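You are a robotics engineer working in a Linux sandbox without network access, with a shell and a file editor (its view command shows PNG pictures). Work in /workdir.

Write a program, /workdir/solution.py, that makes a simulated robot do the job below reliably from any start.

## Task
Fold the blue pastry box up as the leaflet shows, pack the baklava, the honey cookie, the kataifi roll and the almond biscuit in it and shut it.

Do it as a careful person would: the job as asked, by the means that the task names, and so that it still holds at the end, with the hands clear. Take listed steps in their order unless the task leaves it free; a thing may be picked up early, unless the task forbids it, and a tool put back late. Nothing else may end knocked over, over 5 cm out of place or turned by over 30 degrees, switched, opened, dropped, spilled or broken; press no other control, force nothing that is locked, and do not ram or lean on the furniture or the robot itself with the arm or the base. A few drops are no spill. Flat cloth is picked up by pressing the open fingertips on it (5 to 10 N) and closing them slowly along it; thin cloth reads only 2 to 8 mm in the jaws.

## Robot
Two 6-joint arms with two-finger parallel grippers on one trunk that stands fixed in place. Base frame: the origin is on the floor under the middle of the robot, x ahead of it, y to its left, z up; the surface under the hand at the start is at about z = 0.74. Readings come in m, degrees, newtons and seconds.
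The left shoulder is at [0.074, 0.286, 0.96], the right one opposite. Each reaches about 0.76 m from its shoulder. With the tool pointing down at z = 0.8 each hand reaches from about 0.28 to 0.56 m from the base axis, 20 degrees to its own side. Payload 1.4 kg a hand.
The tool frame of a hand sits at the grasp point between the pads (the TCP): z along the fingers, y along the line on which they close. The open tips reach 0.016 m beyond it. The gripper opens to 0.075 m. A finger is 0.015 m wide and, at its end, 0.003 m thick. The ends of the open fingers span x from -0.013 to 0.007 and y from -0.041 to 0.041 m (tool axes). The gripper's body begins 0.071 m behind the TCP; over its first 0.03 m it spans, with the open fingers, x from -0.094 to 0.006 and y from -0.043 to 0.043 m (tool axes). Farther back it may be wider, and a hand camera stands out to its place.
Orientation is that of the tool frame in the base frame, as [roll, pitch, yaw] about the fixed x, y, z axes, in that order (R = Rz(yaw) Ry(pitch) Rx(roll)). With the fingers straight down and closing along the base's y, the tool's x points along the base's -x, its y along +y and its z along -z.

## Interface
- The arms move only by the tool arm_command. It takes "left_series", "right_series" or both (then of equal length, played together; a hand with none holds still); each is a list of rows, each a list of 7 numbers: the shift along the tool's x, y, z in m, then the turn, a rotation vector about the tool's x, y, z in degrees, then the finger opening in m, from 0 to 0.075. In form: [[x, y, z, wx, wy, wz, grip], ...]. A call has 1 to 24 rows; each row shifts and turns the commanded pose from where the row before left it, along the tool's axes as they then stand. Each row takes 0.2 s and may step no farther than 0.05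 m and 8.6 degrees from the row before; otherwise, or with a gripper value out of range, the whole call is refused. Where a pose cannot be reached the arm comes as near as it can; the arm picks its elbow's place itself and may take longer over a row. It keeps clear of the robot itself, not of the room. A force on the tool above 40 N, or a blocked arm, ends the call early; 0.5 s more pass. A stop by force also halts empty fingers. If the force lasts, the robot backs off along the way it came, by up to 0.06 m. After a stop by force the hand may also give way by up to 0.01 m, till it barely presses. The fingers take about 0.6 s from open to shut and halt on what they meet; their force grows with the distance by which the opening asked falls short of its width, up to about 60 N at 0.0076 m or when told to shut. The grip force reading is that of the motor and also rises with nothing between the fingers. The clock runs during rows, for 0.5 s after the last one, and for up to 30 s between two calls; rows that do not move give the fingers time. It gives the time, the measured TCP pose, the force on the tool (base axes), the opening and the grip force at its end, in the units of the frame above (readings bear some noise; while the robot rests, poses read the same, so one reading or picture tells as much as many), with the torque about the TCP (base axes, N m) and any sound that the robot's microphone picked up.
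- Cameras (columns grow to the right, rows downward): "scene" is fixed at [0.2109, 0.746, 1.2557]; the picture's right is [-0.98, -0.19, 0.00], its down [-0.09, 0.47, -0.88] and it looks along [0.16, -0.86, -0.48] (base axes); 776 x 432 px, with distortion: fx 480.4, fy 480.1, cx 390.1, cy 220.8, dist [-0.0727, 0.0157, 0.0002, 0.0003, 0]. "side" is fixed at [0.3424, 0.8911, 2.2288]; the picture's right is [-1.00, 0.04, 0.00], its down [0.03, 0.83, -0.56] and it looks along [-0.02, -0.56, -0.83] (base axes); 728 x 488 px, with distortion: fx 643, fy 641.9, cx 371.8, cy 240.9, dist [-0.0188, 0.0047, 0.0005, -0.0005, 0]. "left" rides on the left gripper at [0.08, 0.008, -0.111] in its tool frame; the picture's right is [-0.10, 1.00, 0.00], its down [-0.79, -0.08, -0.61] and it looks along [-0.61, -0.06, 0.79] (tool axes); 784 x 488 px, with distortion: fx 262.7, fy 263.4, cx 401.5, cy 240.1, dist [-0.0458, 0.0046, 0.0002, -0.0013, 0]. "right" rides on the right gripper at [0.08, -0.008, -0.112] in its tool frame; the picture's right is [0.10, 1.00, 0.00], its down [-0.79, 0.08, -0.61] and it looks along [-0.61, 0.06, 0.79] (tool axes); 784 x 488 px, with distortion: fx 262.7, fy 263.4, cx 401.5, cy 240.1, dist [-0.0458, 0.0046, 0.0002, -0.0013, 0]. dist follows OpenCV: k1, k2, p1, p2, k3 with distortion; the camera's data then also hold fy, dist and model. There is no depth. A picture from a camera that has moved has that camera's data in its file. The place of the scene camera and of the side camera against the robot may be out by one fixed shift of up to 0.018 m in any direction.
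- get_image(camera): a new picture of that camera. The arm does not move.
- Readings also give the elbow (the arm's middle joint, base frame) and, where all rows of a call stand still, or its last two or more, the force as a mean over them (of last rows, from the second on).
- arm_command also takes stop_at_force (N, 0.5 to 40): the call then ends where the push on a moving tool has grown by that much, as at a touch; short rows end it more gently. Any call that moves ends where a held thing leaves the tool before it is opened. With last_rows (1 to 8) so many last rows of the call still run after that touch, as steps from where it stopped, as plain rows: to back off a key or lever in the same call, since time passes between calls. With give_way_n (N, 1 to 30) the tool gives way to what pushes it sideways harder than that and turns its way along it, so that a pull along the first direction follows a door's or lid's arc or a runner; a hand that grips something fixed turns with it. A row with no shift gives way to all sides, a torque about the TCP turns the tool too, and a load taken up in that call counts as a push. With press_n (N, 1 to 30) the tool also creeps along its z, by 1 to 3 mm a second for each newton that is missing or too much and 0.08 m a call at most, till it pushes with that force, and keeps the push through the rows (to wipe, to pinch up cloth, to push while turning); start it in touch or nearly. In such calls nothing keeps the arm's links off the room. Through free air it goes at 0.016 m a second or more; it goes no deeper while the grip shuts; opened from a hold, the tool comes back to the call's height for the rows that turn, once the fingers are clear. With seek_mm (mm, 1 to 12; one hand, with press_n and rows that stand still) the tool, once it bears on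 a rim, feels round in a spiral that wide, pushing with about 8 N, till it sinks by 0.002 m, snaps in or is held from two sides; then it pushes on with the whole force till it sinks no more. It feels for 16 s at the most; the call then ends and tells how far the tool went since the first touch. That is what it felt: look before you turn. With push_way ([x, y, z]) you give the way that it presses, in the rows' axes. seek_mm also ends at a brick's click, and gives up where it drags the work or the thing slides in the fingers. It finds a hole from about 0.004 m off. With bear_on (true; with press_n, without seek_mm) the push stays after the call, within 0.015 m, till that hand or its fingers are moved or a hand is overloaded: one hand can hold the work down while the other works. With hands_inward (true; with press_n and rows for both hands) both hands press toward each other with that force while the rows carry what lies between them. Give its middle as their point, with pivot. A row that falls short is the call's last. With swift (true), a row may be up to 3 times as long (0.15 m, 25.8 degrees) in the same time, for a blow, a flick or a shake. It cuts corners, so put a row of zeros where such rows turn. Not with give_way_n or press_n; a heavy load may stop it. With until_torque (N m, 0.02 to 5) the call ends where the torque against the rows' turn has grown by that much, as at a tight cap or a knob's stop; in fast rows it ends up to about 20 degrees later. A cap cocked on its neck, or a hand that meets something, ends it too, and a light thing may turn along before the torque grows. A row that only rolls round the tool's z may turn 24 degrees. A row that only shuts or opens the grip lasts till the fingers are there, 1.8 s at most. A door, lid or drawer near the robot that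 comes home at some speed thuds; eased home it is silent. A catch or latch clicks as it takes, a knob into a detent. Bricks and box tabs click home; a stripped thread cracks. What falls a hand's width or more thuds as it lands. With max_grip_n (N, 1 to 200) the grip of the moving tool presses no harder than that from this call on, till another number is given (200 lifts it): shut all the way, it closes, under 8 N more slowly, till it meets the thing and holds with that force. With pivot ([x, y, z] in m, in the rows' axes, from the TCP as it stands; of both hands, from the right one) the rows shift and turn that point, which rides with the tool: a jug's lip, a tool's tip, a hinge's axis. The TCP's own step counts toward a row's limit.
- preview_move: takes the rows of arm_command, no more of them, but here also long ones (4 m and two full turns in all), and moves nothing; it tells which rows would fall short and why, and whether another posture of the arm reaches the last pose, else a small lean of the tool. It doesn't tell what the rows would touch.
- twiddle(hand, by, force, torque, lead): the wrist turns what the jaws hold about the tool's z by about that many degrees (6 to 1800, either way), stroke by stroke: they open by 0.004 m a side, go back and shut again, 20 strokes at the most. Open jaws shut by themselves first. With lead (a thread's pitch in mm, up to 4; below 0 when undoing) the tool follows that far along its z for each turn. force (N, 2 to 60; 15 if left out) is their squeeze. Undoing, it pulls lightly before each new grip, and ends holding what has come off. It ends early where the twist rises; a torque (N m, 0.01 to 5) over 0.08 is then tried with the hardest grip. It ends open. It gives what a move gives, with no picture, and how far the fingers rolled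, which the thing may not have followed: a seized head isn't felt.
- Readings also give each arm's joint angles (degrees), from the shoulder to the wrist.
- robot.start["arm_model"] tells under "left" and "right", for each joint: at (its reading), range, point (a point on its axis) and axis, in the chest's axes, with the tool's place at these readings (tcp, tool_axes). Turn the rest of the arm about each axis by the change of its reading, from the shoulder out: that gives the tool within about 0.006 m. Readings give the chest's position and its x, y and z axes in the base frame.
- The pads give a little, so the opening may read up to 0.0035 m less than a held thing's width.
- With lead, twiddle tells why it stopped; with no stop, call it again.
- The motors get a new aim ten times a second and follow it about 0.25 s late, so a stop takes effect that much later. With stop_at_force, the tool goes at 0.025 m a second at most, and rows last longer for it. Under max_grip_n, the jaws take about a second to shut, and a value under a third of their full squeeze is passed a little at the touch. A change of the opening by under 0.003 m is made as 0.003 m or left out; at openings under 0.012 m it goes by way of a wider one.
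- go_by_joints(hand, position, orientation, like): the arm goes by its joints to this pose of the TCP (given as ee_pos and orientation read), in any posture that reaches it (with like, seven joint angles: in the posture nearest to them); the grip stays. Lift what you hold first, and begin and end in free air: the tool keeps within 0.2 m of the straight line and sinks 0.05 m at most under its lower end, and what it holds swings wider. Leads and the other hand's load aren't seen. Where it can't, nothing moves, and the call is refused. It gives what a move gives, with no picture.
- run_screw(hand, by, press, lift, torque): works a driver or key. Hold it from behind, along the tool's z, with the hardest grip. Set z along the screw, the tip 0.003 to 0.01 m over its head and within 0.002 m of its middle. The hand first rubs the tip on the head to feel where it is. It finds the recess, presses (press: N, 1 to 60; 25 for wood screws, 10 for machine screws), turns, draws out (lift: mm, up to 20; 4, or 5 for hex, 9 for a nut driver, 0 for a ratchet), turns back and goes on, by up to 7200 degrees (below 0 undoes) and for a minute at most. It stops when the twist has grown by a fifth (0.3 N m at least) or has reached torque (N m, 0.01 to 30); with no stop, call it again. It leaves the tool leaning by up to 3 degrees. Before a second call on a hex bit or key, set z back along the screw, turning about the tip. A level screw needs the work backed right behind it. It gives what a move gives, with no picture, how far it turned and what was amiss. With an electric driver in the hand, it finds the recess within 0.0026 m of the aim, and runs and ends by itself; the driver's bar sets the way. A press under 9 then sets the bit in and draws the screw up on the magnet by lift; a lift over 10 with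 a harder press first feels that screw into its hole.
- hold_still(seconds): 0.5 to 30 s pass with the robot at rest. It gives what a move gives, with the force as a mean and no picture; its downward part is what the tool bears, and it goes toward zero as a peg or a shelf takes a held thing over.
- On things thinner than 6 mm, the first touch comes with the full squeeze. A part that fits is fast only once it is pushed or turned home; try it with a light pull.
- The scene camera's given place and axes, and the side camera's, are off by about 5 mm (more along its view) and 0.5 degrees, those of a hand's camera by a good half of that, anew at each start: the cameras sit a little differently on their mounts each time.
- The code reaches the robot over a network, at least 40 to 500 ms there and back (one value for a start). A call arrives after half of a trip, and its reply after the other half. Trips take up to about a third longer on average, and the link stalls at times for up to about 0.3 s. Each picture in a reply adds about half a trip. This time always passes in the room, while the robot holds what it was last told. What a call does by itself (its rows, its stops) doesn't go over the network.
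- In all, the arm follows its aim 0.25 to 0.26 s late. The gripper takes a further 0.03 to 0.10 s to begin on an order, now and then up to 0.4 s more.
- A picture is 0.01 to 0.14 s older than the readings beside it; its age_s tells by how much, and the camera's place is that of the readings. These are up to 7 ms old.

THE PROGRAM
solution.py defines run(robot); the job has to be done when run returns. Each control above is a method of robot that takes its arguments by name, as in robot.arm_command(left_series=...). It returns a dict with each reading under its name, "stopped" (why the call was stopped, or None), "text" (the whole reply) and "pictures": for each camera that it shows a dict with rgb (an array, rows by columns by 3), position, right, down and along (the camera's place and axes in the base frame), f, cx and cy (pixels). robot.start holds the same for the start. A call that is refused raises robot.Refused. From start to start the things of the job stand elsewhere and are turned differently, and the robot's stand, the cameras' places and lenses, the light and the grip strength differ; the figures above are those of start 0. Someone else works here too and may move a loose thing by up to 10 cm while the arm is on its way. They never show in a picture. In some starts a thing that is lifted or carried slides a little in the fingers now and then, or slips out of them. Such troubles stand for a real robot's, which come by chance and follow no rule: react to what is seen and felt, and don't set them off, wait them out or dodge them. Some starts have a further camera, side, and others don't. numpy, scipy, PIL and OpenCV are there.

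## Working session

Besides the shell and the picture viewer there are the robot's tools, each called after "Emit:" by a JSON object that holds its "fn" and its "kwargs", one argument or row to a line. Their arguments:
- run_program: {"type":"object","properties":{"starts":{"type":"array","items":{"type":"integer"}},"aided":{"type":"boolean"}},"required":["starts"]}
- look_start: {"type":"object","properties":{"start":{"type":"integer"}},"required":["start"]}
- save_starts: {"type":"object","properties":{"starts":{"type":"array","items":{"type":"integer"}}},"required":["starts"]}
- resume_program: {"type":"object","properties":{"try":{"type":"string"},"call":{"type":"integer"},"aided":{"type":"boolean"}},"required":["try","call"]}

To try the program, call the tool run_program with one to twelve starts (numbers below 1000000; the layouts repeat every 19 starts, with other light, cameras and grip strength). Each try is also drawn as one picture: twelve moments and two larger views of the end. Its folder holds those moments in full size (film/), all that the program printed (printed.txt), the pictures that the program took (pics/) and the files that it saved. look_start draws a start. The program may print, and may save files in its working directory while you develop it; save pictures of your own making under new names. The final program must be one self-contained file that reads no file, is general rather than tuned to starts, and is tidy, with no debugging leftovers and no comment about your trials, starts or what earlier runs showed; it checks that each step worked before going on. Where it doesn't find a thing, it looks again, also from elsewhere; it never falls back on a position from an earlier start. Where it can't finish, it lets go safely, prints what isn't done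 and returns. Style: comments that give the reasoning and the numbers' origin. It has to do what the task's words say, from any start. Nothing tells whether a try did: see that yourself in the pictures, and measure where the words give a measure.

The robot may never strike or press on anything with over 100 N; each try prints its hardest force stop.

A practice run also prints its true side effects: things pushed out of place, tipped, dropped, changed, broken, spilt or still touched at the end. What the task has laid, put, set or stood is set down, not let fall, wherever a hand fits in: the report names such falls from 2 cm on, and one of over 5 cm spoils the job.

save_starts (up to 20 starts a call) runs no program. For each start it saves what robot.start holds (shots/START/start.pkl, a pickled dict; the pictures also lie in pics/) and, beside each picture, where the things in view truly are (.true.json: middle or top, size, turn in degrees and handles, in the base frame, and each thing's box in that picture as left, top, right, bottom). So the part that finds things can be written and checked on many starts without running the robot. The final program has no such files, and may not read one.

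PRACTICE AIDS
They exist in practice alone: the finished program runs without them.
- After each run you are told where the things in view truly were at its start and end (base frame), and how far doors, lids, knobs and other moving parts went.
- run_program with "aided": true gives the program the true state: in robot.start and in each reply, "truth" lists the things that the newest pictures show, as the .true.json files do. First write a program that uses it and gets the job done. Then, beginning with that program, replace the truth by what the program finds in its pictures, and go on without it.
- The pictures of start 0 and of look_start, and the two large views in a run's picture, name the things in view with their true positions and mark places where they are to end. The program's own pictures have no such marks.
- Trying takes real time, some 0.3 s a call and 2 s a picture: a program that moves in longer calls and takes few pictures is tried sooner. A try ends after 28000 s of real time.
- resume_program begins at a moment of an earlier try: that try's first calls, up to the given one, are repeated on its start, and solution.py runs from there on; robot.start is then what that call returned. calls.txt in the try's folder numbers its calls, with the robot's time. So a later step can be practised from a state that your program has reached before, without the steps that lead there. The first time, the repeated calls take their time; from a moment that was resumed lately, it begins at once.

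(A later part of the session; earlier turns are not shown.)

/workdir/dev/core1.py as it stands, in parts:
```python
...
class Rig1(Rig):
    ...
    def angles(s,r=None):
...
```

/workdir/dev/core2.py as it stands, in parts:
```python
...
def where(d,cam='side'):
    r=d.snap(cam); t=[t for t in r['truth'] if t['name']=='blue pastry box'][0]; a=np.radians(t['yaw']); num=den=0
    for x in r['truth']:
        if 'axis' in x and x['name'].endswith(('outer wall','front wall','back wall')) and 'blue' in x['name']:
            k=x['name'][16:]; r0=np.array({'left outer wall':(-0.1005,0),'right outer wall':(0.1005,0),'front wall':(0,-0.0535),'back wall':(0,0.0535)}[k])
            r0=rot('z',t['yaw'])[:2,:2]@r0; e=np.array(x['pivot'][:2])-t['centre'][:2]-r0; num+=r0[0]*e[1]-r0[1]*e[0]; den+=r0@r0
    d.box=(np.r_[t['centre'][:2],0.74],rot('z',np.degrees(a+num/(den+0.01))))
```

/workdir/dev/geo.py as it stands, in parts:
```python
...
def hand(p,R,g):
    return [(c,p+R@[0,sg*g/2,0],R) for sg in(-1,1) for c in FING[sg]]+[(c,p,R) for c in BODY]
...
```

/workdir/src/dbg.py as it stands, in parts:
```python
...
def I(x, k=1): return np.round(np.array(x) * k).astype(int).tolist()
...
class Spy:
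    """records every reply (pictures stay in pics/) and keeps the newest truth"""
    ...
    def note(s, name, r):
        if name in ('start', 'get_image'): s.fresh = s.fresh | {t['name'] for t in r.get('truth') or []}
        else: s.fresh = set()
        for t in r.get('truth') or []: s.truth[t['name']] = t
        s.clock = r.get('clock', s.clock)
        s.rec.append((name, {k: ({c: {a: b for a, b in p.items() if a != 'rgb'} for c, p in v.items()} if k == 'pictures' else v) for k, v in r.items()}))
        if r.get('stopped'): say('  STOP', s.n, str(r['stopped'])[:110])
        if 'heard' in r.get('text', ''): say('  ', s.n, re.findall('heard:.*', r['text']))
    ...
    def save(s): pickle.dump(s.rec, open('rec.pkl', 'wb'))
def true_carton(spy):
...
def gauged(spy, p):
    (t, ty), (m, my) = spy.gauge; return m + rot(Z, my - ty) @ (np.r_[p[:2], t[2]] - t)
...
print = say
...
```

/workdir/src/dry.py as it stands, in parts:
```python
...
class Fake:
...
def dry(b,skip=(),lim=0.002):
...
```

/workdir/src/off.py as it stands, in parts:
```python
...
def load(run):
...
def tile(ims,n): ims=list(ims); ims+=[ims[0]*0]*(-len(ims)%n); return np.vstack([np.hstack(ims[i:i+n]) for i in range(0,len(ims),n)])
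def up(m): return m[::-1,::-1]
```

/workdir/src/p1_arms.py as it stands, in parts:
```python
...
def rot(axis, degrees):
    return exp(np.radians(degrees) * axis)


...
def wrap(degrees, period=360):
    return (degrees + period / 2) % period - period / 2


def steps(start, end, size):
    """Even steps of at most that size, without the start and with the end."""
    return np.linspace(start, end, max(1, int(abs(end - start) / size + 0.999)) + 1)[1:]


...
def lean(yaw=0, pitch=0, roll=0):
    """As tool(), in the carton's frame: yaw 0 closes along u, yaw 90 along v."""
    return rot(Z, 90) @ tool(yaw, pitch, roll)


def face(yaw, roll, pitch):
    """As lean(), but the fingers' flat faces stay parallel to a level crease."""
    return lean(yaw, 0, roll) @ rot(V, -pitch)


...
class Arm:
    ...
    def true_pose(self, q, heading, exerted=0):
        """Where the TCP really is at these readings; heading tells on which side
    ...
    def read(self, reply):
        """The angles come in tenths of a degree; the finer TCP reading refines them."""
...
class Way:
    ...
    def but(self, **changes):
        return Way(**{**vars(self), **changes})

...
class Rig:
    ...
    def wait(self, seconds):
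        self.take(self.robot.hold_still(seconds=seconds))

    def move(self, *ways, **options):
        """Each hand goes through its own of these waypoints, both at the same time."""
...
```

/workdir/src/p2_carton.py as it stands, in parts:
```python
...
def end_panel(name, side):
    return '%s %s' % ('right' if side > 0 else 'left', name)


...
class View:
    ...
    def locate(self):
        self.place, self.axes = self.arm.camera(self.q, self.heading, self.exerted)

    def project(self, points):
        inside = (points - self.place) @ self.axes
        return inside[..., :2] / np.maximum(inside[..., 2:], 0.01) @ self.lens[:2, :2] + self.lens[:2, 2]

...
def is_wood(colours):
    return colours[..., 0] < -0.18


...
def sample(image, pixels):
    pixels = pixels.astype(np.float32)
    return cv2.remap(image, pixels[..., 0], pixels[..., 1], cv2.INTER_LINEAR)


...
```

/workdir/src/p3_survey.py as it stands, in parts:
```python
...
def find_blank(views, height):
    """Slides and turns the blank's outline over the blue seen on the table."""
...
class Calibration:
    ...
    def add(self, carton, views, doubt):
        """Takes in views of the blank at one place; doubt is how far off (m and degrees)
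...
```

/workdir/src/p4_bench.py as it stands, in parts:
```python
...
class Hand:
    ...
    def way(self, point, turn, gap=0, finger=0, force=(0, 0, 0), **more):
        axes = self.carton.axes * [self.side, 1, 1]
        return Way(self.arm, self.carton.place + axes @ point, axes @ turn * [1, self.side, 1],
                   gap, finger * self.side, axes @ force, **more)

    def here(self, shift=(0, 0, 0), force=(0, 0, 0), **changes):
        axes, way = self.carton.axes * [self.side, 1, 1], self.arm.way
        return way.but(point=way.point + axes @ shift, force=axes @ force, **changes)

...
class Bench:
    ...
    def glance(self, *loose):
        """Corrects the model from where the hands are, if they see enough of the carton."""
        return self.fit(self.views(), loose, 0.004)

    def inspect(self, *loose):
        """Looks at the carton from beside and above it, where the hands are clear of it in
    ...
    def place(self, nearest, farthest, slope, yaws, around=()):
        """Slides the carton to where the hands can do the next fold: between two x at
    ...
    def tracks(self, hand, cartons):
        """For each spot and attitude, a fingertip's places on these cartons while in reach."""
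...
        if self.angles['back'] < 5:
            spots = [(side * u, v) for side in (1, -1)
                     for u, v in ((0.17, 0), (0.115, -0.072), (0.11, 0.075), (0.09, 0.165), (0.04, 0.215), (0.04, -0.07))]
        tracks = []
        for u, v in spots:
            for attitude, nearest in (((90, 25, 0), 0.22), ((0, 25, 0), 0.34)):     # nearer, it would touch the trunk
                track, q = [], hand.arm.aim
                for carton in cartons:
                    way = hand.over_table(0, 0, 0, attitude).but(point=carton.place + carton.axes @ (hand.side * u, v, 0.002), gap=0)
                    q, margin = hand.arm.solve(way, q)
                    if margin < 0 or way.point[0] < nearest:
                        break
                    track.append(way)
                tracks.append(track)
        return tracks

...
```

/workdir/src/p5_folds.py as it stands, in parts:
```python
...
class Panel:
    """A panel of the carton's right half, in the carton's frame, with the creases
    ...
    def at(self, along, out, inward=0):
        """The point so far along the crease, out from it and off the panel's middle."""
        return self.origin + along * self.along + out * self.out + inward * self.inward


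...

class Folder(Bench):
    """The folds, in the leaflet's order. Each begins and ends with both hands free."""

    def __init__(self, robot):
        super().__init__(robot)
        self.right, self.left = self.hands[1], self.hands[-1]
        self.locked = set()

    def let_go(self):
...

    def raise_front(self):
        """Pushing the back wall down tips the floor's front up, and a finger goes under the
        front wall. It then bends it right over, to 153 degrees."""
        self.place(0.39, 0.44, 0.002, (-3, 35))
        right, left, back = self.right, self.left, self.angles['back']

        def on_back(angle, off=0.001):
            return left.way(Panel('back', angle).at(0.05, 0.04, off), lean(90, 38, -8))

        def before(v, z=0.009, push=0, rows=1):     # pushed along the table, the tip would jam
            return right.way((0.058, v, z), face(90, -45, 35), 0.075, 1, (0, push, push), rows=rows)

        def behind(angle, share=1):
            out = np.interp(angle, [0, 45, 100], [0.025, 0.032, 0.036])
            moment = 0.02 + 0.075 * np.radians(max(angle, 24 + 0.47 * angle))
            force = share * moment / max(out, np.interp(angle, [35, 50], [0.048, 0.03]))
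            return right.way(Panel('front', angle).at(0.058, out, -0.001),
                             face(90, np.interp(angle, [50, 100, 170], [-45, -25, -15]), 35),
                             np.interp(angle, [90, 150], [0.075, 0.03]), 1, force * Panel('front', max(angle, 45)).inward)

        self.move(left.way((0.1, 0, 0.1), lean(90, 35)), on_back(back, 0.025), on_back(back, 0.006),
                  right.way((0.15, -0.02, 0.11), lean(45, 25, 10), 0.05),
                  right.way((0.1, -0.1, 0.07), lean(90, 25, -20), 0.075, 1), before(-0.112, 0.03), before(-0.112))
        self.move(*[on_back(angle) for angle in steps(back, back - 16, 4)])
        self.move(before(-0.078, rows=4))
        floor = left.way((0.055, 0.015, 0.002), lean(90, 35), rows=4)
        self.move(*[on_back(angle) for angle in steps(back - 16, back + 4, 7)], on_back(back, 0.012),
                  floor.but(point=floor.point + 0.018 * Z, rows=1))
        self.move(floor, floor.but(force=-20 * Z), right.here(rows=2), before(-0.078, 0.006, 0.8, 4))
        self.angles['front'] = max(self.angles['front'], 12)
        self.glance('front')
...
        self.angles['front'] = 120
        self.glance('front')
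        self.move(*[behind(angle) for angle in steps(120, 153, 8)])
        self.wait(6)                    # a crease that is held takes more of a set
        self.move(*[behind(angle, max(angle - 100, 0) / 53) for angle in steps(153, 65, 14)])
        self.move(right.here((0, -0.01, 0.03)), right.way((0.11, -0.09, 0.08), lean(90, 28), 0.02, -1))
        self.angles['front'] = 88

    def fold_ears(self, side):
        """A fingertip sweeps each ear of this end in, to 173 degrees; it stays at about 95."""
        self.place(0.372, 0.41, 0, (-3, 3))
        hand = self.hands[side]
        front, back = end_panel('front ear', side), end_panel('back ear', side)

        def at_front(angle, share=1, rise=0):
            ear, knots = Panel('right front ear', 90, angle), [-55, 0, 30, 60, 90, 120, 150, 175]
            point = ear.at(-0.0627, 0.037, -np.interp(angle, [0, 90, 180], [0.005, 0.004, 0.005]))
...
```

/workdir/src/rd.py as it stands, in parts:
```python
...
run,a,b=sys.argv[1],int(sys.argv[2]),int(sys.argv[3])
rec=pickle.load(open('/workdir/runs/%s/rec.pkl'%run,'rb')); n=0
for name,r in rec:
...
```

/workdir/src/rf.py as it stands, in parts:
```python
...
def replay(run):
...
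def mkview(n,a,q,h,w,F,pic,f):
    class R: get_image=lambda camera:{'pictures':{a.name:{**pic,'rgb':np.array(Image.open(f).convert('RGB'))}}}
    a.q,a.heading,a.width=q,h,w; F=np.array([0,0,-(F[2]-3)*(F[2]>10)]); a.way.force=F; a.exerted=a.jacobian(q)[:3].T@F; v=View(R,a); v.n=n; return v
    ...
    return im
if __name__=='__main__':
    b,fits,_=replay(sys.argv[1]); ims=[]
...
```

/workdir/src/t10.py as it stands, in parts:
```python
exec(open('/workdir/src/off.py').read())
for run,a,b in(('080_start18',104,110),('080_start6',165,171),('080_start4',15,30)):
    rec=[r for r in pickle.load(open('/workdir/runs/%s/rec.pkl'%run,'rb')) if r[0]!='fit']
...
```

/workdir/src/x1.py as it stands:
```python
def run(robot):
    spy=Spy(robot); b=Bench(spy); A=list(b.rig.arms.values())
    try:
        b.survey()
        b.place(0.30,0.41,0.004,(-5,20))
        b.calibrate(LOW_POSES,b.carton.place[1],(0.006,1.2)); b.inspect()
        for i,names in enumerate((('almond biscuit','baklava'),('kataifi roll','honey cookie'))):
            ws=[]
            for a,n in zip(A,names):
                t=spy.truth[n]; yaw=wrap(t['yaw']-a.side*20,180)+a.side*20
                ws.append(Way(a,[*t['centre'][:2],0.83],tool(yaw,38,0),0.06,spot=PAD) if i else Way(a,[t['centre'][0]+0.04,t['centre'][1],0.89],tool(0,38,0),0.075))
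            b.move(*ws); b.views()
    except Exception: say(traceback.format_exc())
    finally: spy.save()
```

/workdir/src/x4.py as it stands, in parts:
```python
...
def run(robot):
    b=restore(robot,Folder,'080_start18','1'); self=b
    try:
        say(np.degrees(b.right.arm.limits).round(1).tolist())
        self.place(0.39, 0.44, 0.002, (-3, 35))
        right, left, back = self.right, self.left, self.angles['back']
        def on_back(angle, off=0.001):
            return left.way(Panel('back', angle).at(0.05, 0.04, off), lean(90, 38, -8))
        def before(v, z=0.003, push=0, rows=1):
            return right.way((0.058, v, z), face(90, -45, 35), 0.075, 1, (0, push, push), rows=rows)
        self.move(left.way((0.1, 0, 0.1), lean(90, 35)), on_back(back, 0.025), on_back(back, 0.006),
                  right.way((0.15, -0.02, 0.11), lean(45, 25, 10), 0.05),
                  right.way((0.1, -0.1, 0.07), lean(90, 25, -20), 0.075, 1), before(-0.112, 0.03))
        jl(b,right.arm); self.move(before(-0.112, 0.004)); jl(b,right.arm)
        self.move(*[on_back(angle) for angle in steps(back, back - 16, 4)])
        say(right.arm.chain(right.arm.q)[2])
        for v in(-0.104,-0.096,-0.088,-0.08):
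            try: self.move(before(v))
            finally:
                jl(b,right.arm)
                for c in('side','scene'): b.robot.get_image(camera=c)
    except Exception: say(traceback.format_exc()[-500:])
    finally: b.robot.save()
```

View /workdir/v/a.png

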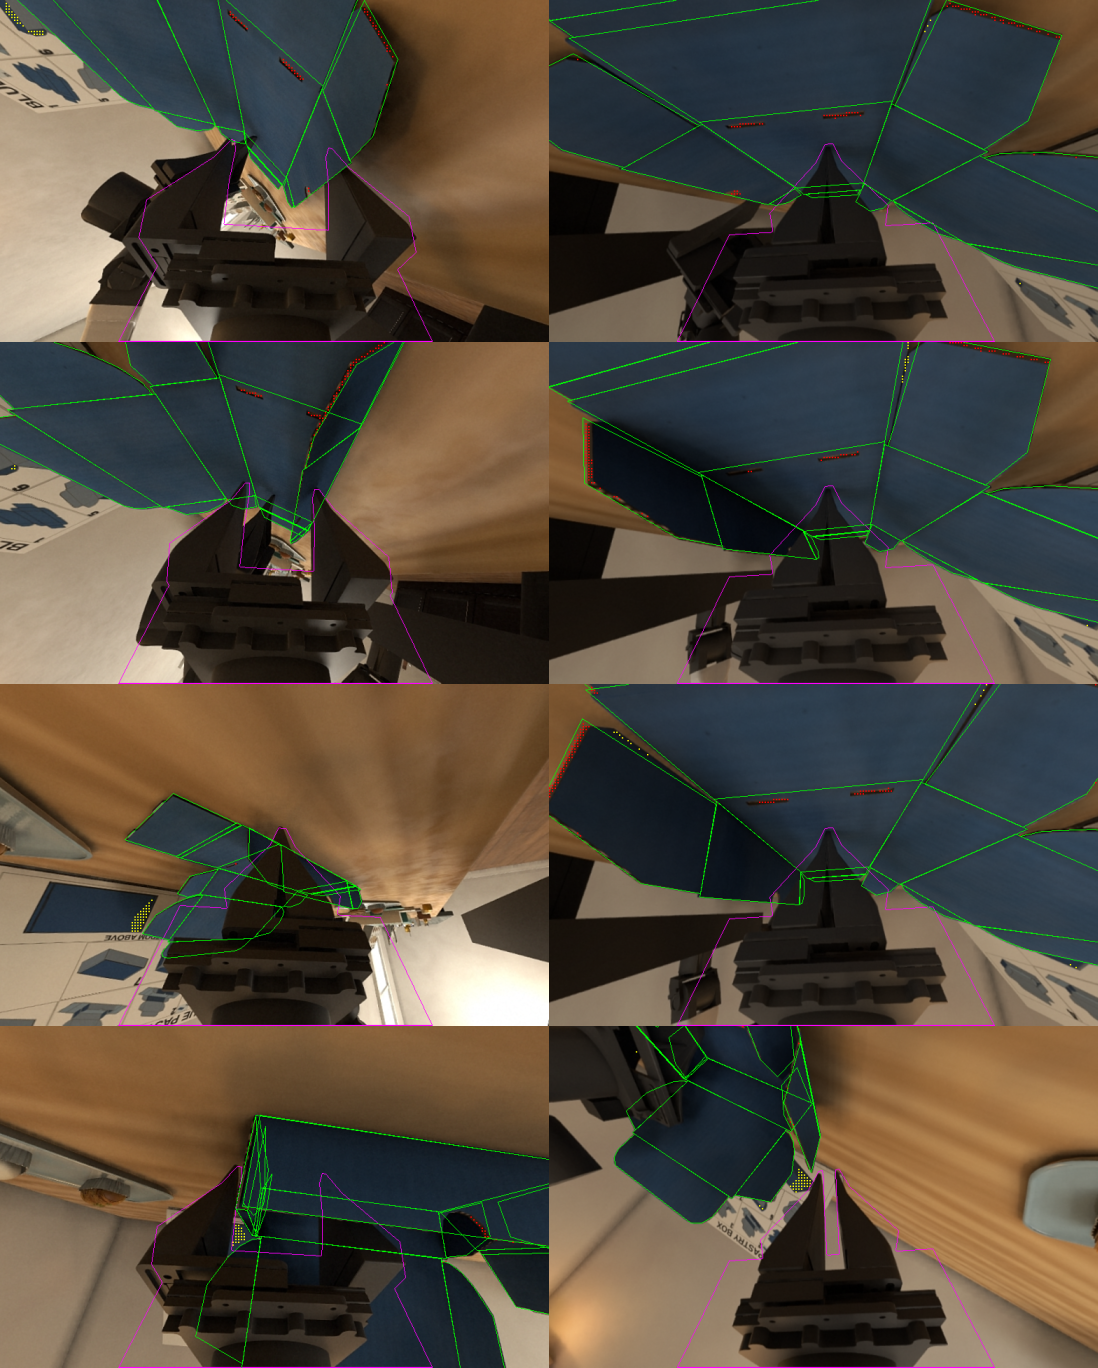

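```bash
cd /workdir/src; python3 - <<'E'
s=open('p5_folds.py').read()
a=s.index("    def raise_front(self):"); b=s.index("    def fold_ears(self, side):")
s=s[:a]+'''    def raise_front(self):
        """Pushing the back wall down tips the floor's front up, and a finger goes under the
        front wall. It then bends it right over, to 153 degrees. The two fingertips work
        as near each other as the hands allow, or the carton would turn between them."""
        self.place(0.39, 0.44, 0.002, (-3, 35))
        right, left, back = self.right, self.left, self.angles['back']

        def on_back(angle, off=0.001):
            return left.way(Panel('back', angle).at(0.04, 0.04, off), lean(90, 38, -8))

        def before(v, z=0.009, push=0, rows=1):     # pushed along the table, the tip would jam
            return right.way((UR, v, z), face(90, -45, 35), 0.075, 1, (0, push, push), rows=rows)

        def behind(angle, share=1):
            out = np.interp(angle, [0, 45, 100], [0.025, 0.032, 0.036])
            moment = 0.02 + 0.075 * np.radians(max(angle, 24 + 0.47 * angle))
            force = share * moment / max(out, np.interp(angle, [35, 50], [0.048, 0.03]))
            return right.way(Panel('front', angle).at(UR, out, -0.001),
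                             face(90, np.interp(angle, [50, 100, 170], [-45, -25, -15]), np.interp(angle, [50, 100], [35, 40])),
                             np.interp(angle, [90, 150], [0.075, 0.03]), 1, force * Panel('front', max(angle, 45)).inward)

        floor = left.way((UL, 0.018, 0.002), lean(90, 39, 8), rows=4)
        approach = [right.way((0.15, -0.02, 0.11), lean(45, 25, 10), 0.05),
                    right.way((0.1, -0.1, 0.08), lean(90, 25, -20), 0.075, 1), before(-0.112, 0.03), before(-0.112)]
        if self.angles['front'] < 20:
            self.move(left.way((0.1, 0, 0.1), lean(90, 35)), on_back(back, 0.025), on_back(back, 0.006), *approach)
            self.move(*[on_back(angle) for angle in steps(back, back - 16, 4)])
            self.move(before(-0.078, rows=4))
            self.move(*[on_back(angle) for angle in steps(back - 16, back + 4, 7)], on_back(back, 0.012),
                      floor.but(point=floor.point + 0.03 * Z, rows=1), floor)
        else:
            self.move(*[floor.but(point=floor.point + height * Z, rows=1) for height in (0.1, 0.04)], floor)
            self.move(*approach)
        self.move(floor.but(force=-17 * Z), before(-0.078, 0.006, 0.8, 5))
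        self.angles['front'] = max(self.angles['front'], 26)
        self.glance()
        self.move(*[behind(angle) for angle in steps(12, 120, 9)])
        self.angles['front'] = 117
        self.glance('front')
        self.move(*[behind(angle) for angle in steps(120, 156, 8)])
        self.wait(6)                    # a crease that is held takes more of a set
        self.move(*[behind(angle, max(angle - 100, 0) / 56) for angle in steps(156, 65, 14)])
        self.move(right.here((0, -0.01, 0.03)), right.way((0.11, -0.09, 0.08), lean(90, 28), 0.02, -1))
        self.angles['front'] = 88

'''+s[b:]
s=s.replace("class Folder(Bench):","UR, UL = 0.035, 0.035\n\n\nclass Folder(Bench):")
s=s.replace("self.angles['back'] < 5:","self.angles['back'] < 5:")
open('p5_folds.py','w').write(s)
s=open('p4_bench.py').read()
s=s.replace("""        spots = [(0.17, 0)] if abs(self.angles[end_panel('outer', hand.side)]) < 45 else [(0.06, 0)]
""","""        spots = [(0.065, 0.01)] + [(0.17, 0)] * (abs(self.angles[end_panel('outer', hand.side)]) < 45)
""")
s=s.replace("spots = [(0.065, 0.01)] + [(0.17, 0)] * (abs(self.angles[end_panel('outer', hand.side)]) < 45)","spots = [(0.065, 0.01)] + [(0.17, 0)] * int(abs(self.angles[end_panel('outer', hand.side)]) < 45)")
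open('p4_bench.py','w').write(s)
E
cat > t11.py <<'E'
exec(open('/workdir/src/dry.py').read())
for UR,UL in((0.035,0.035),(0.025,0.025),(0.04,0.015)):
  print(UR,UL)
  b=Folder(Spy(Fake(18))); dry(b,lim=0.002,skip=('fl','ro','lo','fr')); b.place=lambda *a:None
  b.carton.place[0]=0.39; b.angles.update(back=40); b.inspect(); b.raise_front()
E
python3 t11.py
```

```text
0.035 0.035
raise_front:1131 (18): slabr 13 f1_3 slab 16;
raise_front:1132 (4): l:ba -1 f1_1 2; l:li -1 f1_1 3;
raise_front:1133 (4): slabr 17 f1_3 slab 2;
raise_front:1134 (11): l:ba 1 f1_1 0; l:li 1 f1_1 0;
raise_front:1139 (5): cmd 11 f-1_0 f-1_3 4; slabr 23 f1_3 slab 0;
raise_front:1142 (12): cmd 12 f-1_0 f-1_3 0; slabr 18 f1_3 slab 2; hands 7 f-1_3 f-1_3 10;
raise_front:1145 (5): hands 5 f-1_3 f-1_3 4; cmd 14 f-1_3 f-1_3 4;
raise_front:1147 (7): hands 6 f-1_3 f-1_3 0; cmd 12 f-1_0 f1_3 2;
raise_front:1148 (6): hands 25 f-1_0 f-1_4 0;
0.025 0.025
raise_front:1131 (18): slabr 10 f1_3 slab 16;
raise_front:1132 (4): l:ba -1 f1_1 2; l:li -1 f1_1 3;
raise_front:1133 (4): slabr 15 f1_3 slab 0;
raise_front:1134 (11): l:ba 1 f1_1 0; l:li 1 f1_1 0; cmd 29 f-1_1 body 10;
raise_front:1139 (5): cmd 8 f-1_0 f-1_3 4; slabr 21 f1_3 slab 4;
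raise_front:1142 (12): cmd 6 f1_0 f-1_3 6; slabr 22 f1_3 slab 2; hands 4 f-1_2 f-1_3 11;
raise_front:1145 (5): hands -1 f-1_3 body 4; cmd 9 f1_1 f-1_3 0;
raise_front:1147 (7): hands 4 f-1_3 body 0; cmd 10 f-1_0 f-1_3 6;
raise_front:1148 (6): hands 13 f-1_0 body 0; cmd 34 f1_0 body 0;
0.04 0.015
raise_front:1131 (18): slabr 11 f1_3 slab 16;
raise_front:1132 (4): l:ba -1 f1_1 2; l:li -1 f1_1 3;
raise_front:1133 (4): slabr 16 f1_3 slab 0;
raise_front:1134 (11): l:ba 1 f1_1 0; l:li 1 f1_1 0; cmd 31 f-1_1 body 10;
raise_front:1139 (5): cmd 9 f-1_0 f-1_3 4; slabr 20 f1_3 slab 0;
raise_front:1142 (12): cmd 7 f1_0 f-1_3 6; slabr 19 f1_3 slab 0; hands 4 f-1_2 f-1_3 11;
raise_front:1145 (5): hands 3 f-1_3 f-1_3 4; cmd 12 f1_3 f-1_3 2;
raise_front:1147 (7): hands 4 f-1_3 f-1_3 0; cmd 11 f-1_0 f-1_3 6;
raise_front:1148 (6): hands 16 f-1_0 body 0;
```

```bash
cd /workdir/src; sed -i 's/np.interp(angle, \[90, 150\], \[0.075, 0.03\])/np.interp(angle, [30, 100], [0.075, 0.028])/; s/lean(90, 39, 8), rows=4/lean(90, 39, RL), rows=4/; s/^UR, UL = 0.035, 0.035/UR, UL, RL = 0.04, 0.035, 14/' p5_folds.py
cat > t11.py <<'E'
exec(open('/workdir/src/dry.py').read())
for UR,UL,RL in((0.04,0.035,14),(0.04,0.035,0),(0.04,0.02,20)):
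  print(UR,UL,RL)
  b=Folder(Spy(Fake(18))); dry(b,lim=0.004,skip=('fl','ro','lo','fr')); b.place=lambda *a:None
  b.carton.place[0]=0.39; b.angles.update(back=42); b.inspect(); b.raise_front()
E
python3 t11.py | sed 's/cmd [^;]*;//'
```

```text
0.04 0.035 14
raise_front:1131 (18): slabr 11 f1_3 slab 16;
raise_front:1132 (4): l:ba -1 f1_1 3; l:li -1 f1_1 3;
raise_front:1133 (4): slabr 16 f1_3 slab 0;
raise_front:1134 (11): l:ba 1 f1_1 0; l:li 1 f1_1 0;
raise_front:1139 (5):  slabr 20 f1_3 slab 0;
raise_front:1142 (12): slabr 19 f1_3 slab 0;  hands 28 f-1_3 body 11;
raise_front:1145 (5): hands 9 body f-1_3 4; 
raise_front:1147 (7): hands 15 body f-1_3 0; 
0.04 0.035 0
raise_front:1131 (18): slabr 11 f1_3 slab 16;
raise_front:1132 (4): l:ba -1 f1_1 3; l:li -1 f1_1 3;
raise_front:1133 (4): slabr 16 f1_3 slab 0;
raise_front:1134 (10): l:ba 1 f1_1 0; l:li 1 f1_1 0; 
raise_front:1139 (5):  slabr 20 f1_3 slab 0;
raise_front:1142 (12): slabr 19 f1_3 slab 0;  hands 12 body f-1_3 11;
raise_front:1145 (5): hands 5 f-1_3 f-1_3 4; 
raise_front:1147 (7): hands 6 f-1_3 f-1_3 0; 
raise_front:1148 (6): hands 26 f-1_1 body 0;
0.04 0.02 20
raise_front:1131 (18): slabr 11 f1_3 slab 16;
raise_front:1132 (4): l:ba -1 f1_1 3; l:li -1 f1_1 3;
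raise_front:1133 (4): slabr 16 f1_3 slab 0;
raise_front:1134 (12): l:ba 1 f1_1 0; l:li 1 f1_1 0;
raise_front:1139 (5): slabr 20 f1_3 slab 0; 
raise_front:1142 (12):  slabr 19 f1_3 slab 0; hands 23 f-1_3 body 11;
raise_front:1145 (5): hands 10 f-1_3 body 4; 
raise_front:1147 (7): hands 13 f-1_3 body 0; 
```

```bash
cd /workdir/src; python3 - <<'E'
import pickle
rec=[r for r in pickle.load(open('/workdir/runs/084_start4/rec.pkl','rb')) if r[0]!='fit']
print('\n'.join(l[:300] for l in rec[60][1]['text'].split('\n') if not l.startswith(('right_','chest','truth'))))
print([k for k in rec[60][1]])
E
grep -rh "out of reach" ../runs/0[0-7]*/log.txt ../runs/0[0-7]*/printed.txt 2>/dev/null | cut -c1-260 | sort | uniq | head -8
```

```text
clock: 65.2
left_ee_pos: [0.2258, 0.0298, 0.776]
left_orientation: [179.4, 41.4, 109.1]
left_contact_force: [0.6, 0.6, 5.4]
left_ft_torque: [0.06, 0.06, -0.05]
left_gripper_width: 0.0
left_gripper_force: 40.7
left_joint angles: [55.0, 14.9, 0.0, 154.0, -29.4, 80.1, -12.1]
left_elbow: [0.11, 0.228, 1.215]
left hand out of reach, approached as far as the arm can: row 11 (row 11: the arm would meet the robot's body; short by 0.006 m and 1.0 degrees)
left joints allow a turn about the tool's z of: [10.0, 0.0]
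head pan, tilt: [-13.6, 64.1]
['stopped', 'text', 'clock', 'left_ee_pos', 'left_orientation', 'left_contact_force', 'left_ft_torque', 'left_gripper_width', 'left_gripper_force', 'left_joint angles', 'left_elbow', 'left hand out of reach, approached as far as the arm can', 'right_ee_pos', 'right_orientation', 'right_contact_force', 'right_ft_torque', 'right_gripper_width', 'right_gripper_force', 'right_joint angles', 'right_elbow', "left joints allow a turn about the tool's z of", 'chest position', 'chest axes', 'head pan, tilt', 'truth', 'pictures']
STOP None ["right hand out of reach, approached as far as the arm can: row 2 (row 2: the arm would meet the robot's body; short by 0.015 m and 0.0 degrees)"]
STOP None ["right hand out of reach, approached as far as the arm can: row 4 (row 4: the arm would meet the robot's body; short by 0.013 m and 3.0 degrees)"]
STOP None ['left hand out of reach, approached as far as the arm can: row 2 (row 2: the arm would meet the other arm; short by 0.029 m and 6.0 degrees)', 'right hand out of reach, approached as far as the arm can: row 2 (row 2: the arm would meet the other arm
STOP None ['left hand out of reach, approached as far as the arm can: row 5 (row 5: the arm would meet the other arm; short by 0.013 m and 4.0 degrees)']
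STOP None ['right hand out of reach, approached as far as the arm can: row 1 (row 1: the arm would meet the other arm; short by 0.005 m and 0.0 degrees)']
STOP None ['right hand out of reach, approached as far as the arm can: row 2 (row 2: the arm would meet the other arm; short by 0.004 m and 1.0 degrees)']
STOP None ['right hand out of reach, approached as far as the arm can: row 4 (row 4: the arm would meet the other arm; short by 0.013 m and 2.0 degrees)']
```

```bash
cd /workdir/src; cat > t12.py <<'E'
exec(open('/workdir/src/rf.py').read().split("if __name__")[0])
ims=[]
for run in('080_start18','080_start6'):
    b,fits,views=replay(run)
    for v in views[10:18]:
        v=mkview(*v); ims.append(v.rgb[0:260,220:580])
save(tile(ims,4))
rec=[r for r in pickle.load(open('/workdir/runs/080_start6/rec.pkl','rb')) if r[0]!='fit']
for i in range(14,30):
    t={x['name']:x for x in rec[i][1].get('truth') or []}
    print(i,rec[i][0],rec[i][1].get('clock'),rec[i][1].get('right_ee_pos'),[ (t[n]['centre'],t[n]['yaw']) for n in('almond biscuit',) if n in t])
print(t.get('almond biscuit'),t.get('oblong sweet dish'))
E
python3 t12.py
```

```text
14 get_image None None [([0.434, -0.332, 0.759], 126.0)]
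15 get_image None None [([0.434, -0.332, 0.759], 126.0)]
16 arm_command 15.4 [0.4362, -0.3355, 0.8863] [([0.434, -0.332, 0.759], 126.0)]
17 get_image None None [([0.434, -0.332, 0.759], 126.0)]
18 get_image None None [([0.434, -0.332, 0.759], 126.0)]
19 arm_command 18.2 [0.43, -0.3319, 0.8098] [([0.46, -0.316, 0.759], 125.0)]
20 get_image None None [([0.46, -0.316, 0.759], 125.0)]
21 get_image None None [([0.46, -0.316, 0.759], 125.0)]
22 arm_command 21.0 [0.499, -0.2933, 0.8866] [([0.46, -0.316, 0.759], 125.0)]
23 get_image None None [([0.46, -0.316, 0.759], 125.0)]
24 get_image None None [([0.46, -0.316, 0.759], 125.0)]
25 arm_command 24.1 [0.4931, -0.2909, 0.8123] [([0.46, -0.316, 0.759], 125.0)]
26 get_image None None [([0.46, -0.316, 0.759], 125.0)]
27 get_image None None [([0.46, -0.316, 0.759], 125.0)]
28 arm_command 26.0 [0.4964, -0.2913, 0.9119] [([0.46, -0.316, 0.759], 125.0)]
29 arm_command 33.8 [0.25, -0.0447, 0.8619] [([0.46, -0.316, 0.759], 125.0)]
{'name': 'almond biscuit', 'centre': [0.46, -0.316, 0.759], 'size': [0.054, 0.032, 0.028], 'yaw': 125.0, 'tilt': 0, 'foot_top_z': [0.745, 0.773]} None
```

View /workdir/v/a.png

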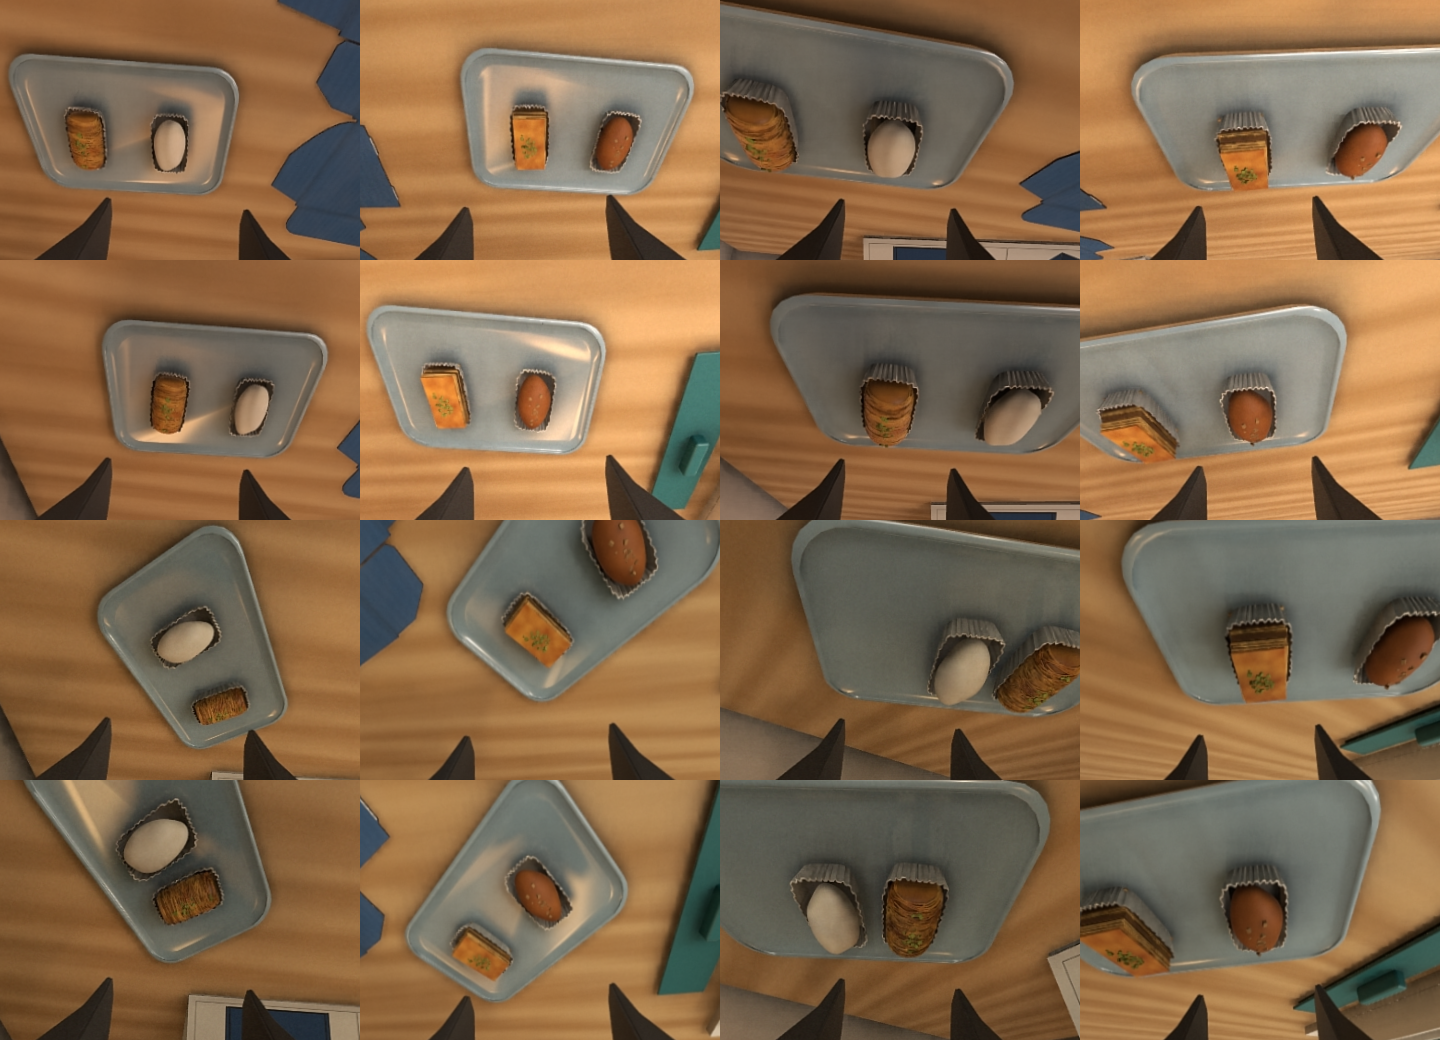

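```bash
cd /workdir/src; cat > p6_pastries.py <<'E'


# ---------------------------------------------------------------- pastries

PIXEL = 0.002                           # of the maps in which pastries are sought
FOOD_LEVEL = 0.021                      # halfway up what shows above the paper case


class Pastry:
    """A pastry's foot, the direction of its long side, and how plainly it was seen."""

    def __init__(self, place, yaw, contrast, colours):
        self.place, self.yaw, self.contrast, self.colours = place, yaw, contrast, colours


def oval(points, yaw, length, width):
    """Which points lie in a box with rounded corners about the origin."""
    return (abs(points @ rot(Z, yaw)[:2, :2] / [length / 2, width / 2]) ** 3).sum(-1) < 1


def find_pastries(views, middle, reach):
    """The pastries within reach of a point that stands for their foot's level, plainest first.

    All four are warmer in colour than their cases and the dark gap inside these. Of
    several views the least warmth counts, which removes glare and whatever lies at
    another level."""
    side = np.arange(-reach - 0.04, reach + 0.04, PIXEL)
    cells = np.stack(np.meshgrid(side, side, indexing='ij'), -1)
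    points, layers = middle + np.dstack([cells, np.full(cells.shape[:2], FOOD_LEVEL)]), []
    for view in views:
        colours, pixels = view.colours(), view.project(points)
        colours[..., 2] /= np.median(colours[is_wood(colours), 2]) if is_wood(colours).any() else 90
        layer = sample(cv2.GaussianBlur(colours, (0, 0), 0.8), pixels)
        layer[sample(cv2.erode((colours[..., 1] > 0).astype(np.float32), np.ones((5, 5))), pixels) < 0.99, 2] = 9
        layers.append(layer)
    layers = np.array(layers)
    least = np.take_along_axis(layers, layers[..., 2:].argmin(0)[None], 0)[0]
    seen = least[..., 2] < 9
    warmth = np.where(seen, np.clip(least[..., 2], 0, 0.8), 0.4).astype(np.float32)

    near = np.stack(np.meshgrid(*[np.arange(-17, 18) * PIXEL] * 2, indexing='ij'), -1)
    yaws, scores = np.arange(0, 180, 10), []
    for yaw in yaws:
        core, ring = oval(near, yaw, 0.038, 0.017), oval(near, yaw, 0.062, 0.037) & ~oval(near, yaw, 0.052, 0.029)
        sector = ((np.degrees(np.arctan2(near[..., 1], near[..., 0])) - yaw + 30) % 360 // 60).astype(int)
        ahead = (near @ rot(Z, yaw)[:2, 0]) > 0
        means = [cv2.filter2D(warmth, -1, (part / part.sum()).astype(np.float32))
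                 for part in [core & ahead, core & ~ahead] + [ring & (sector == i) for i in range(6)]]
        scores.append(np.minimum(*means[:2]) - np.sort(means[2:], 0)[-3:].mean(0))
    best, found = np.max(scores, 0) * seen * (abs(cells) < reach).all(2), []
    while best.max() > 0.12:
        cell = np.unravel_index(best.argmax(), best.shape)
        at, yaw = cells[cell], yaws[np.argmax(scores, 0)[cell]]
        level = np.median(warmth[oval(cells - at, yaw, 0.038, 0.017)]) - 0.6 * best[cell]
        for _ in range(3):
            blob = oval(cells - at, yaw, 0.058, 0.033) & (warmth > level) & seen
            at, (x, y) = cells[blob].mean(0), np.linalg.eigh(np.cov(cells[blob].T))[1][:, 1]
            yaw = np.degrees(np.arctan2(y, x))
        found.append(Pastry(middle + [*at, 0], yaw, best[cell], np.median(least[blob], 0)))
        best[oval(cells - at, yaw, 0.085, 0.055) | oval(cells - cells[cell], 0, 0.02, 0.02)] = 0
    global DBG; DBG = warmth, np.max(scores, 0)
    return found
E
cat > t13.py <<'E'
exec(open('/workdir/src/rf.py').read().split("if __name__")[0])
PN=['baklava','honey cookie','kataifi roll','almond biscuit']
def prep(run):
    b,fits,vs=replay(run); views=[mkview(*v) for v in vs[:18 if run[:3]=='080' else 10]]
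    blank=find_blank(views[:10],0.74); b.calibration.add(blank,views[:10],(0.02,4))
    rec=[r for r in pickle.load(open('/workdir/runs/%s/rec.pkl'%run,'rb')) if r[0]!='fit']; spy=Spy(type('R',(),dict(start=rec[0][1]))); T={}
    for i,(n,r) in enumerate(rec[:30]):
        spy.note(n,r); T[i]=dict(spy.truth)
        if i==15: c=true_carton(spy)
    spy.gauge=(c.place,c.yaw),(blank.place,blank.yaw)
    for v in views: v.locate()
    return b,views,spy,T,wrap(blank.yaw-c.yaw)
def report(found,spy,T,dy):
    out=[]
    for p in found:
        d=[(np.linalg.norm((p.place-gauged(spy,T[n]['centre']))[:2]),n) for n in PN if n in T]; e,n=min(d)
        out.append('%s %.2f %s'%(n[:3],p.contrast,'%s %d c%s'%(I((p.place-gauged(spy,T[n]['centre']))[:2],1e3),wrap(p.yaw-T[n]['yaw']-dy,180),I(p.colours,100)) if e<0.03 else 'FALSE %s'%I(p.place[:2],1e3)))
    return ' | '.join(out)
if __name__=='__main__':
  ims=[]
  for run in sys.argv[1:]:
    b,views,spy,T,dy=prep(run); h=b.calibration.height
    for s in(1,-1):
        t0=time.time(); f=find_pastries([v for v in views[:10] if v.arm.side==s],np.array([0.44,-s*0.38,h+0.005]),0.25); print(run,s,'%.1fs'%(time.time()-t0),report(f,spy,T[15],dy)); ims.append(up(DBG[0])*300)
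    for v in views[10:]:
        p=v.arm.true_pose(v.q,v.heading)[0]; f=find_pastries([v],np.array([*p[:2],h+0.005]),0.1); print('  ',v.n,report(f,spy,T[v.n],dy))
  save(tile(ims,4))
E
python3 t13.py 080_start18 080_start6 084_start4 077_start2 076_start13 076_start3
```

```text
080_start18 1 0.8s alm 0.39 [-2, 2] -9 c[-14, 121, 65] | kat 0.32 [-1, 3] -5 c[-37, 66, 93] | alm 0.24 FALSE [288, -138] | alm 0.18 FALSE [617, -197] | alm 0.15 FALSE [496, -219] | alm 0.14 FALSE [318, -210] | alm 0.13 FALSE [452, -243]
080_start18 -1 0.8s hon 0.55 [-2, -2] 2 c[-35, 63, 87] | bak 0.29 [-1, 0] 4 c[-36, 88, 120] | hon 0.17 FALSE [409, 566] | hon 0.12 FALSE [478, 566] | bak 0.12 FALSE [368, 138]
   17 kat 0.31 [-3, 3] -4 c[-37, 79, 110] | alm 0.31 FALSE [518, -297] | alm 0.19 [2, 0] -9 c[-15, 143, 75] | kat 0.16 FALSE [611, -418] | kat 0.15 FALSE [459, -404] | alm 0.15 [-15, -24] -72 c[-14, 111, 56]
   18 hon 0.52 [-1, -1] 4 c[-36, 66, 95] | bak 0.21 [6, 0] -7 c[-38, 93, 138] | bak 0.20 FALSE [343, 314] | bak 0.18 FALSE [378, 319] | bak 0.13 FALSE [349, 358] | bak 0.12 [-10, -20] -50 c[-16, 120, 74]
   20 alm 0.42 [-6, 1] -4 c[-14, 134, 72] | kat 0.26 [-8, 4] -8 c[-36, 82, 105] | alm 0.14 FALSE [458, -272] | alm 0.13 FALSE [490, -241]
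   21 hon 0.52 [-6, -1] 12 c[-36, 67, 94] | bak 0.24 FALSE [342, 348] | bak 0.23 [-2, 0] -8 c[-37, 80, 113] | hon 0.23 FALSE [351, 392] | bak 0.18 FALSE [334, 293]
   23 alm 0.38 [-4, -1] -4 c[-15, 133, 68] | kat 0.20 [-1, 2] 0 c[-37, 80, 109] | kat 0.12 [17, 13] -57 c[-17, 141, 102]
   24 hon 0.49 [-1, 2] 3 c[-36, 69, 100] | bak 0.29 [6, 2] -12 c[-38, 90, 133] | hon 0.23 FALSE [392, 411] | bak 0.21 FALSE [345, 318] | hon 0.19 FALSE [457, 410] | hon 0.17 FALSE [350, 362] | hon 0.14 FALSE [506, 487]
   26 alm 0.41 [-6, -2] 0 c[-15, 131, 68] | kat 0.32 [-6, 1] -1 c[-34, 80, 100] | alm 0.18 FALSE [466, -288] | alm 0.15 FALSE [458, -314] | kat 0.14 FALSE [477, -471] | alm 0.13 FALSE [459, -351]
   27 hon 0.51 [-5, 5] 0 c[-36, 64, 92] | hon 0.23 FALSE [348, 395] | bak 0.21 [-2, 0] -26 c[-36, 78, 111] | bak 0.19 FALSE [336, 349] | hon 0.16 FALSE [368, 449]
080_start6 1 0.7s kat 0.42 [-1, 1] 2 c[-34, 56, 75] | alm 0.41 [1, 1] -4 c[-13, 131, 65]
080_start6 -1 0.8s hon 0.51 [-1, -5] 8 c[-35, 62, 90] | bak 0.36 [0, -1] 0 c[-36, 91, 124] | bak 0.25 FALSE [338, 317] | bak 0.22 FALSE [211, 264] | hon 0.18 FALSE [287, 616] | hon 0.16 FALSE [346, 621] | hon 0.14 FALSE [432, 622] | bak 0.12 FALSE [406, 299]
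   17 alm 0.38 [2, 2] -3 c[-13, 129, 63] | kat 0.33 [0, 1] 0 c[-35, 69, 94] | alm 0.20 FALSE [377, -381] | alm 0.13 FALSE [367, -270]
   18 hon 0.50 [0, 0] 8 c[-35, 65, 94] | bak 0.31 FALSE [340, 341] | bak 0.28 [0, 2] -7 c[-38, 92, 139] | bak 0.19 FALSE [390, 312]
   20 alm 0.40 [0, 3] -3 c[-13, 145, 68] | kat 0.27 [-6, 9] 16 c[-34, 70, 93] | kat 0.13 FALSE [446, -224]
   21 hon 0.51 [-6, -8] 12 c[-35, 54, 79] | bak 0.29 [-4, -3] -7 c[-36, 80, 117]
   23 kat 0.46 [-1, 4] 2 c[-35, 62, 86] | alm 0.40 [1, 4] -4 c[-13, 130, 63] | alm 0.34 FALSE [440, -347] | kat 0.13 FALSE [429, -224]
   24 hon 0.42 [-1, 2] 0 c[-35, 70, 101] | hon 0.24 [11, 27] -60 c[-12, 149, 65] | bak 0.18 [6, 6] -63 c[-35, 88, 121] | hon 0.17 FALSE [308, 514] | hon 0.17 FALSE [297, 406] | hon 0.16 FALSE [445, 551] | bak 0.12 FALSE [322, 364] | hon 0.12 FALSE [290, 384]
   26 kat 0.37 [-3, 7] 0 c[-35, 63, 84] | alm 0.37 [0, 6] -10 c[-13, 140, 63]
   27 hon 0.59 [-7, -5] 1 c[-35, 58, 85] | bak 0.23 [-4, -8] -29 c[-37, 70, 105] | hon 0.13 FALSE [354, 520]
084_start4 1 0.8s kat 0.38 [0, 5] 0 c[-35, 68, 97] | alm 0.36 [3, 4] -1 c[-12, 139, 64] | alm 0.18 FALSE [685, -212] | kat 0.15 FALSE [246, -141]
084_start4 -1 0.9s hon 0.59 [-2, -3] 3 c[-34, 65, 94] | bak 0.39 FALSE [402, 253] | bak 0.30 [0, -1] 1 c[-37, 91, 126] | hon 0.23 FALSE [236, 577] | hon 0.20 FALSE [323, 582] | hon 0.18 FALSE [278, 579] | hon 0.17 FALSE [377, 585] | bak 0.17 FALSE [490, 176] | bak 0.16 FALSE [641, 254] | bak 0.14 FALSE [292, 224] | bak 0.13 FALSE [242, 225]
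077_start2 1 0.8s alm 0.35 [1, 2] -6 c[-15, 118, 62] | kat 0.27 [-4, 4] 1 c[-36, 53, 70] | kat 0.15 FALSE [687, -262] | kat 0.14 FALSE [638, -237] | kat 0.13 FALSE [639, -280] | kat 0.13 FALSE [459, -139]
077_start2 -1 0.9s hon 0.53 [-1, -2] 0 c[-35, 73, 97] | hon 0.30 FALSE [345, 265] | bak 0.27 [-3, 6] -45 c[-36, 93, 118] | hon 0.21 FALSE [272, 213] | hon 0.19 FALSE [443, 269] | hon 0.16 FALSE [395, 521] | hon 0.15 FALSE [384, 607] | bak 0.13 FALSE [474, 523] | bak 0.13 FALSE [504, 260] | hon 0.13 FALSE [446, 255]
076_start13 1 0.8s alm 0.39 [0, 3] -1 c[-12, 133, 62] | kat 0.37 [0, 2] 1 c[-36, 69, 101] | kat 0.22 FALSE [227, -358] | kat 0.15 FALSE [230, -408] | alm 0.14 FALSE [428, -230] | alm 0.14 FALSE [604, -221] | kat 0.14 FALSE [324, -206]
076_start13 -1 0.8s hon 0.58 [-3, -2] -1 c[-34, 65, 91] | bak 0.41 [-3, 0] 5 c[-35, 85, 114] | hon 0.25 FALSE [559, 131] | bak 0.20 FALSE [353, 574] | bak 0.16 FALSE [438, 576] | bak 0.14 FALSE [495, 576]
076_start3 1 0.8s alm 0.34 [1, 0] -3 c[-9, 132, 52] | kat 0.33 [-3, 2] 1 c[-31, 57, 83] | alm 0.17 FALSE [285, -169] | kat 0.15 FALSE [581, -205] | alm 0.15 FALSE [416, -181]
076_start3 -1 0.8s hon 0.59 [-7, -1] 2 c[-33, 62, 83] | bak 0.29 [-4, 0] 6 c[-35, 80, 109] | hon 0.21 FALSE [704, 233] | hon 0.19 FALSE [614, 242] | bak 0.17 FALSE [407, 533] | bak 0.15 FALSE [367, 614] | bak 0.15 FALSE [217, 604] | hon 0.15 FALSE [439, 211] | bak 0.14 FALSE [483, 535] | bak 0.13 FALSE [541, 536]
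```

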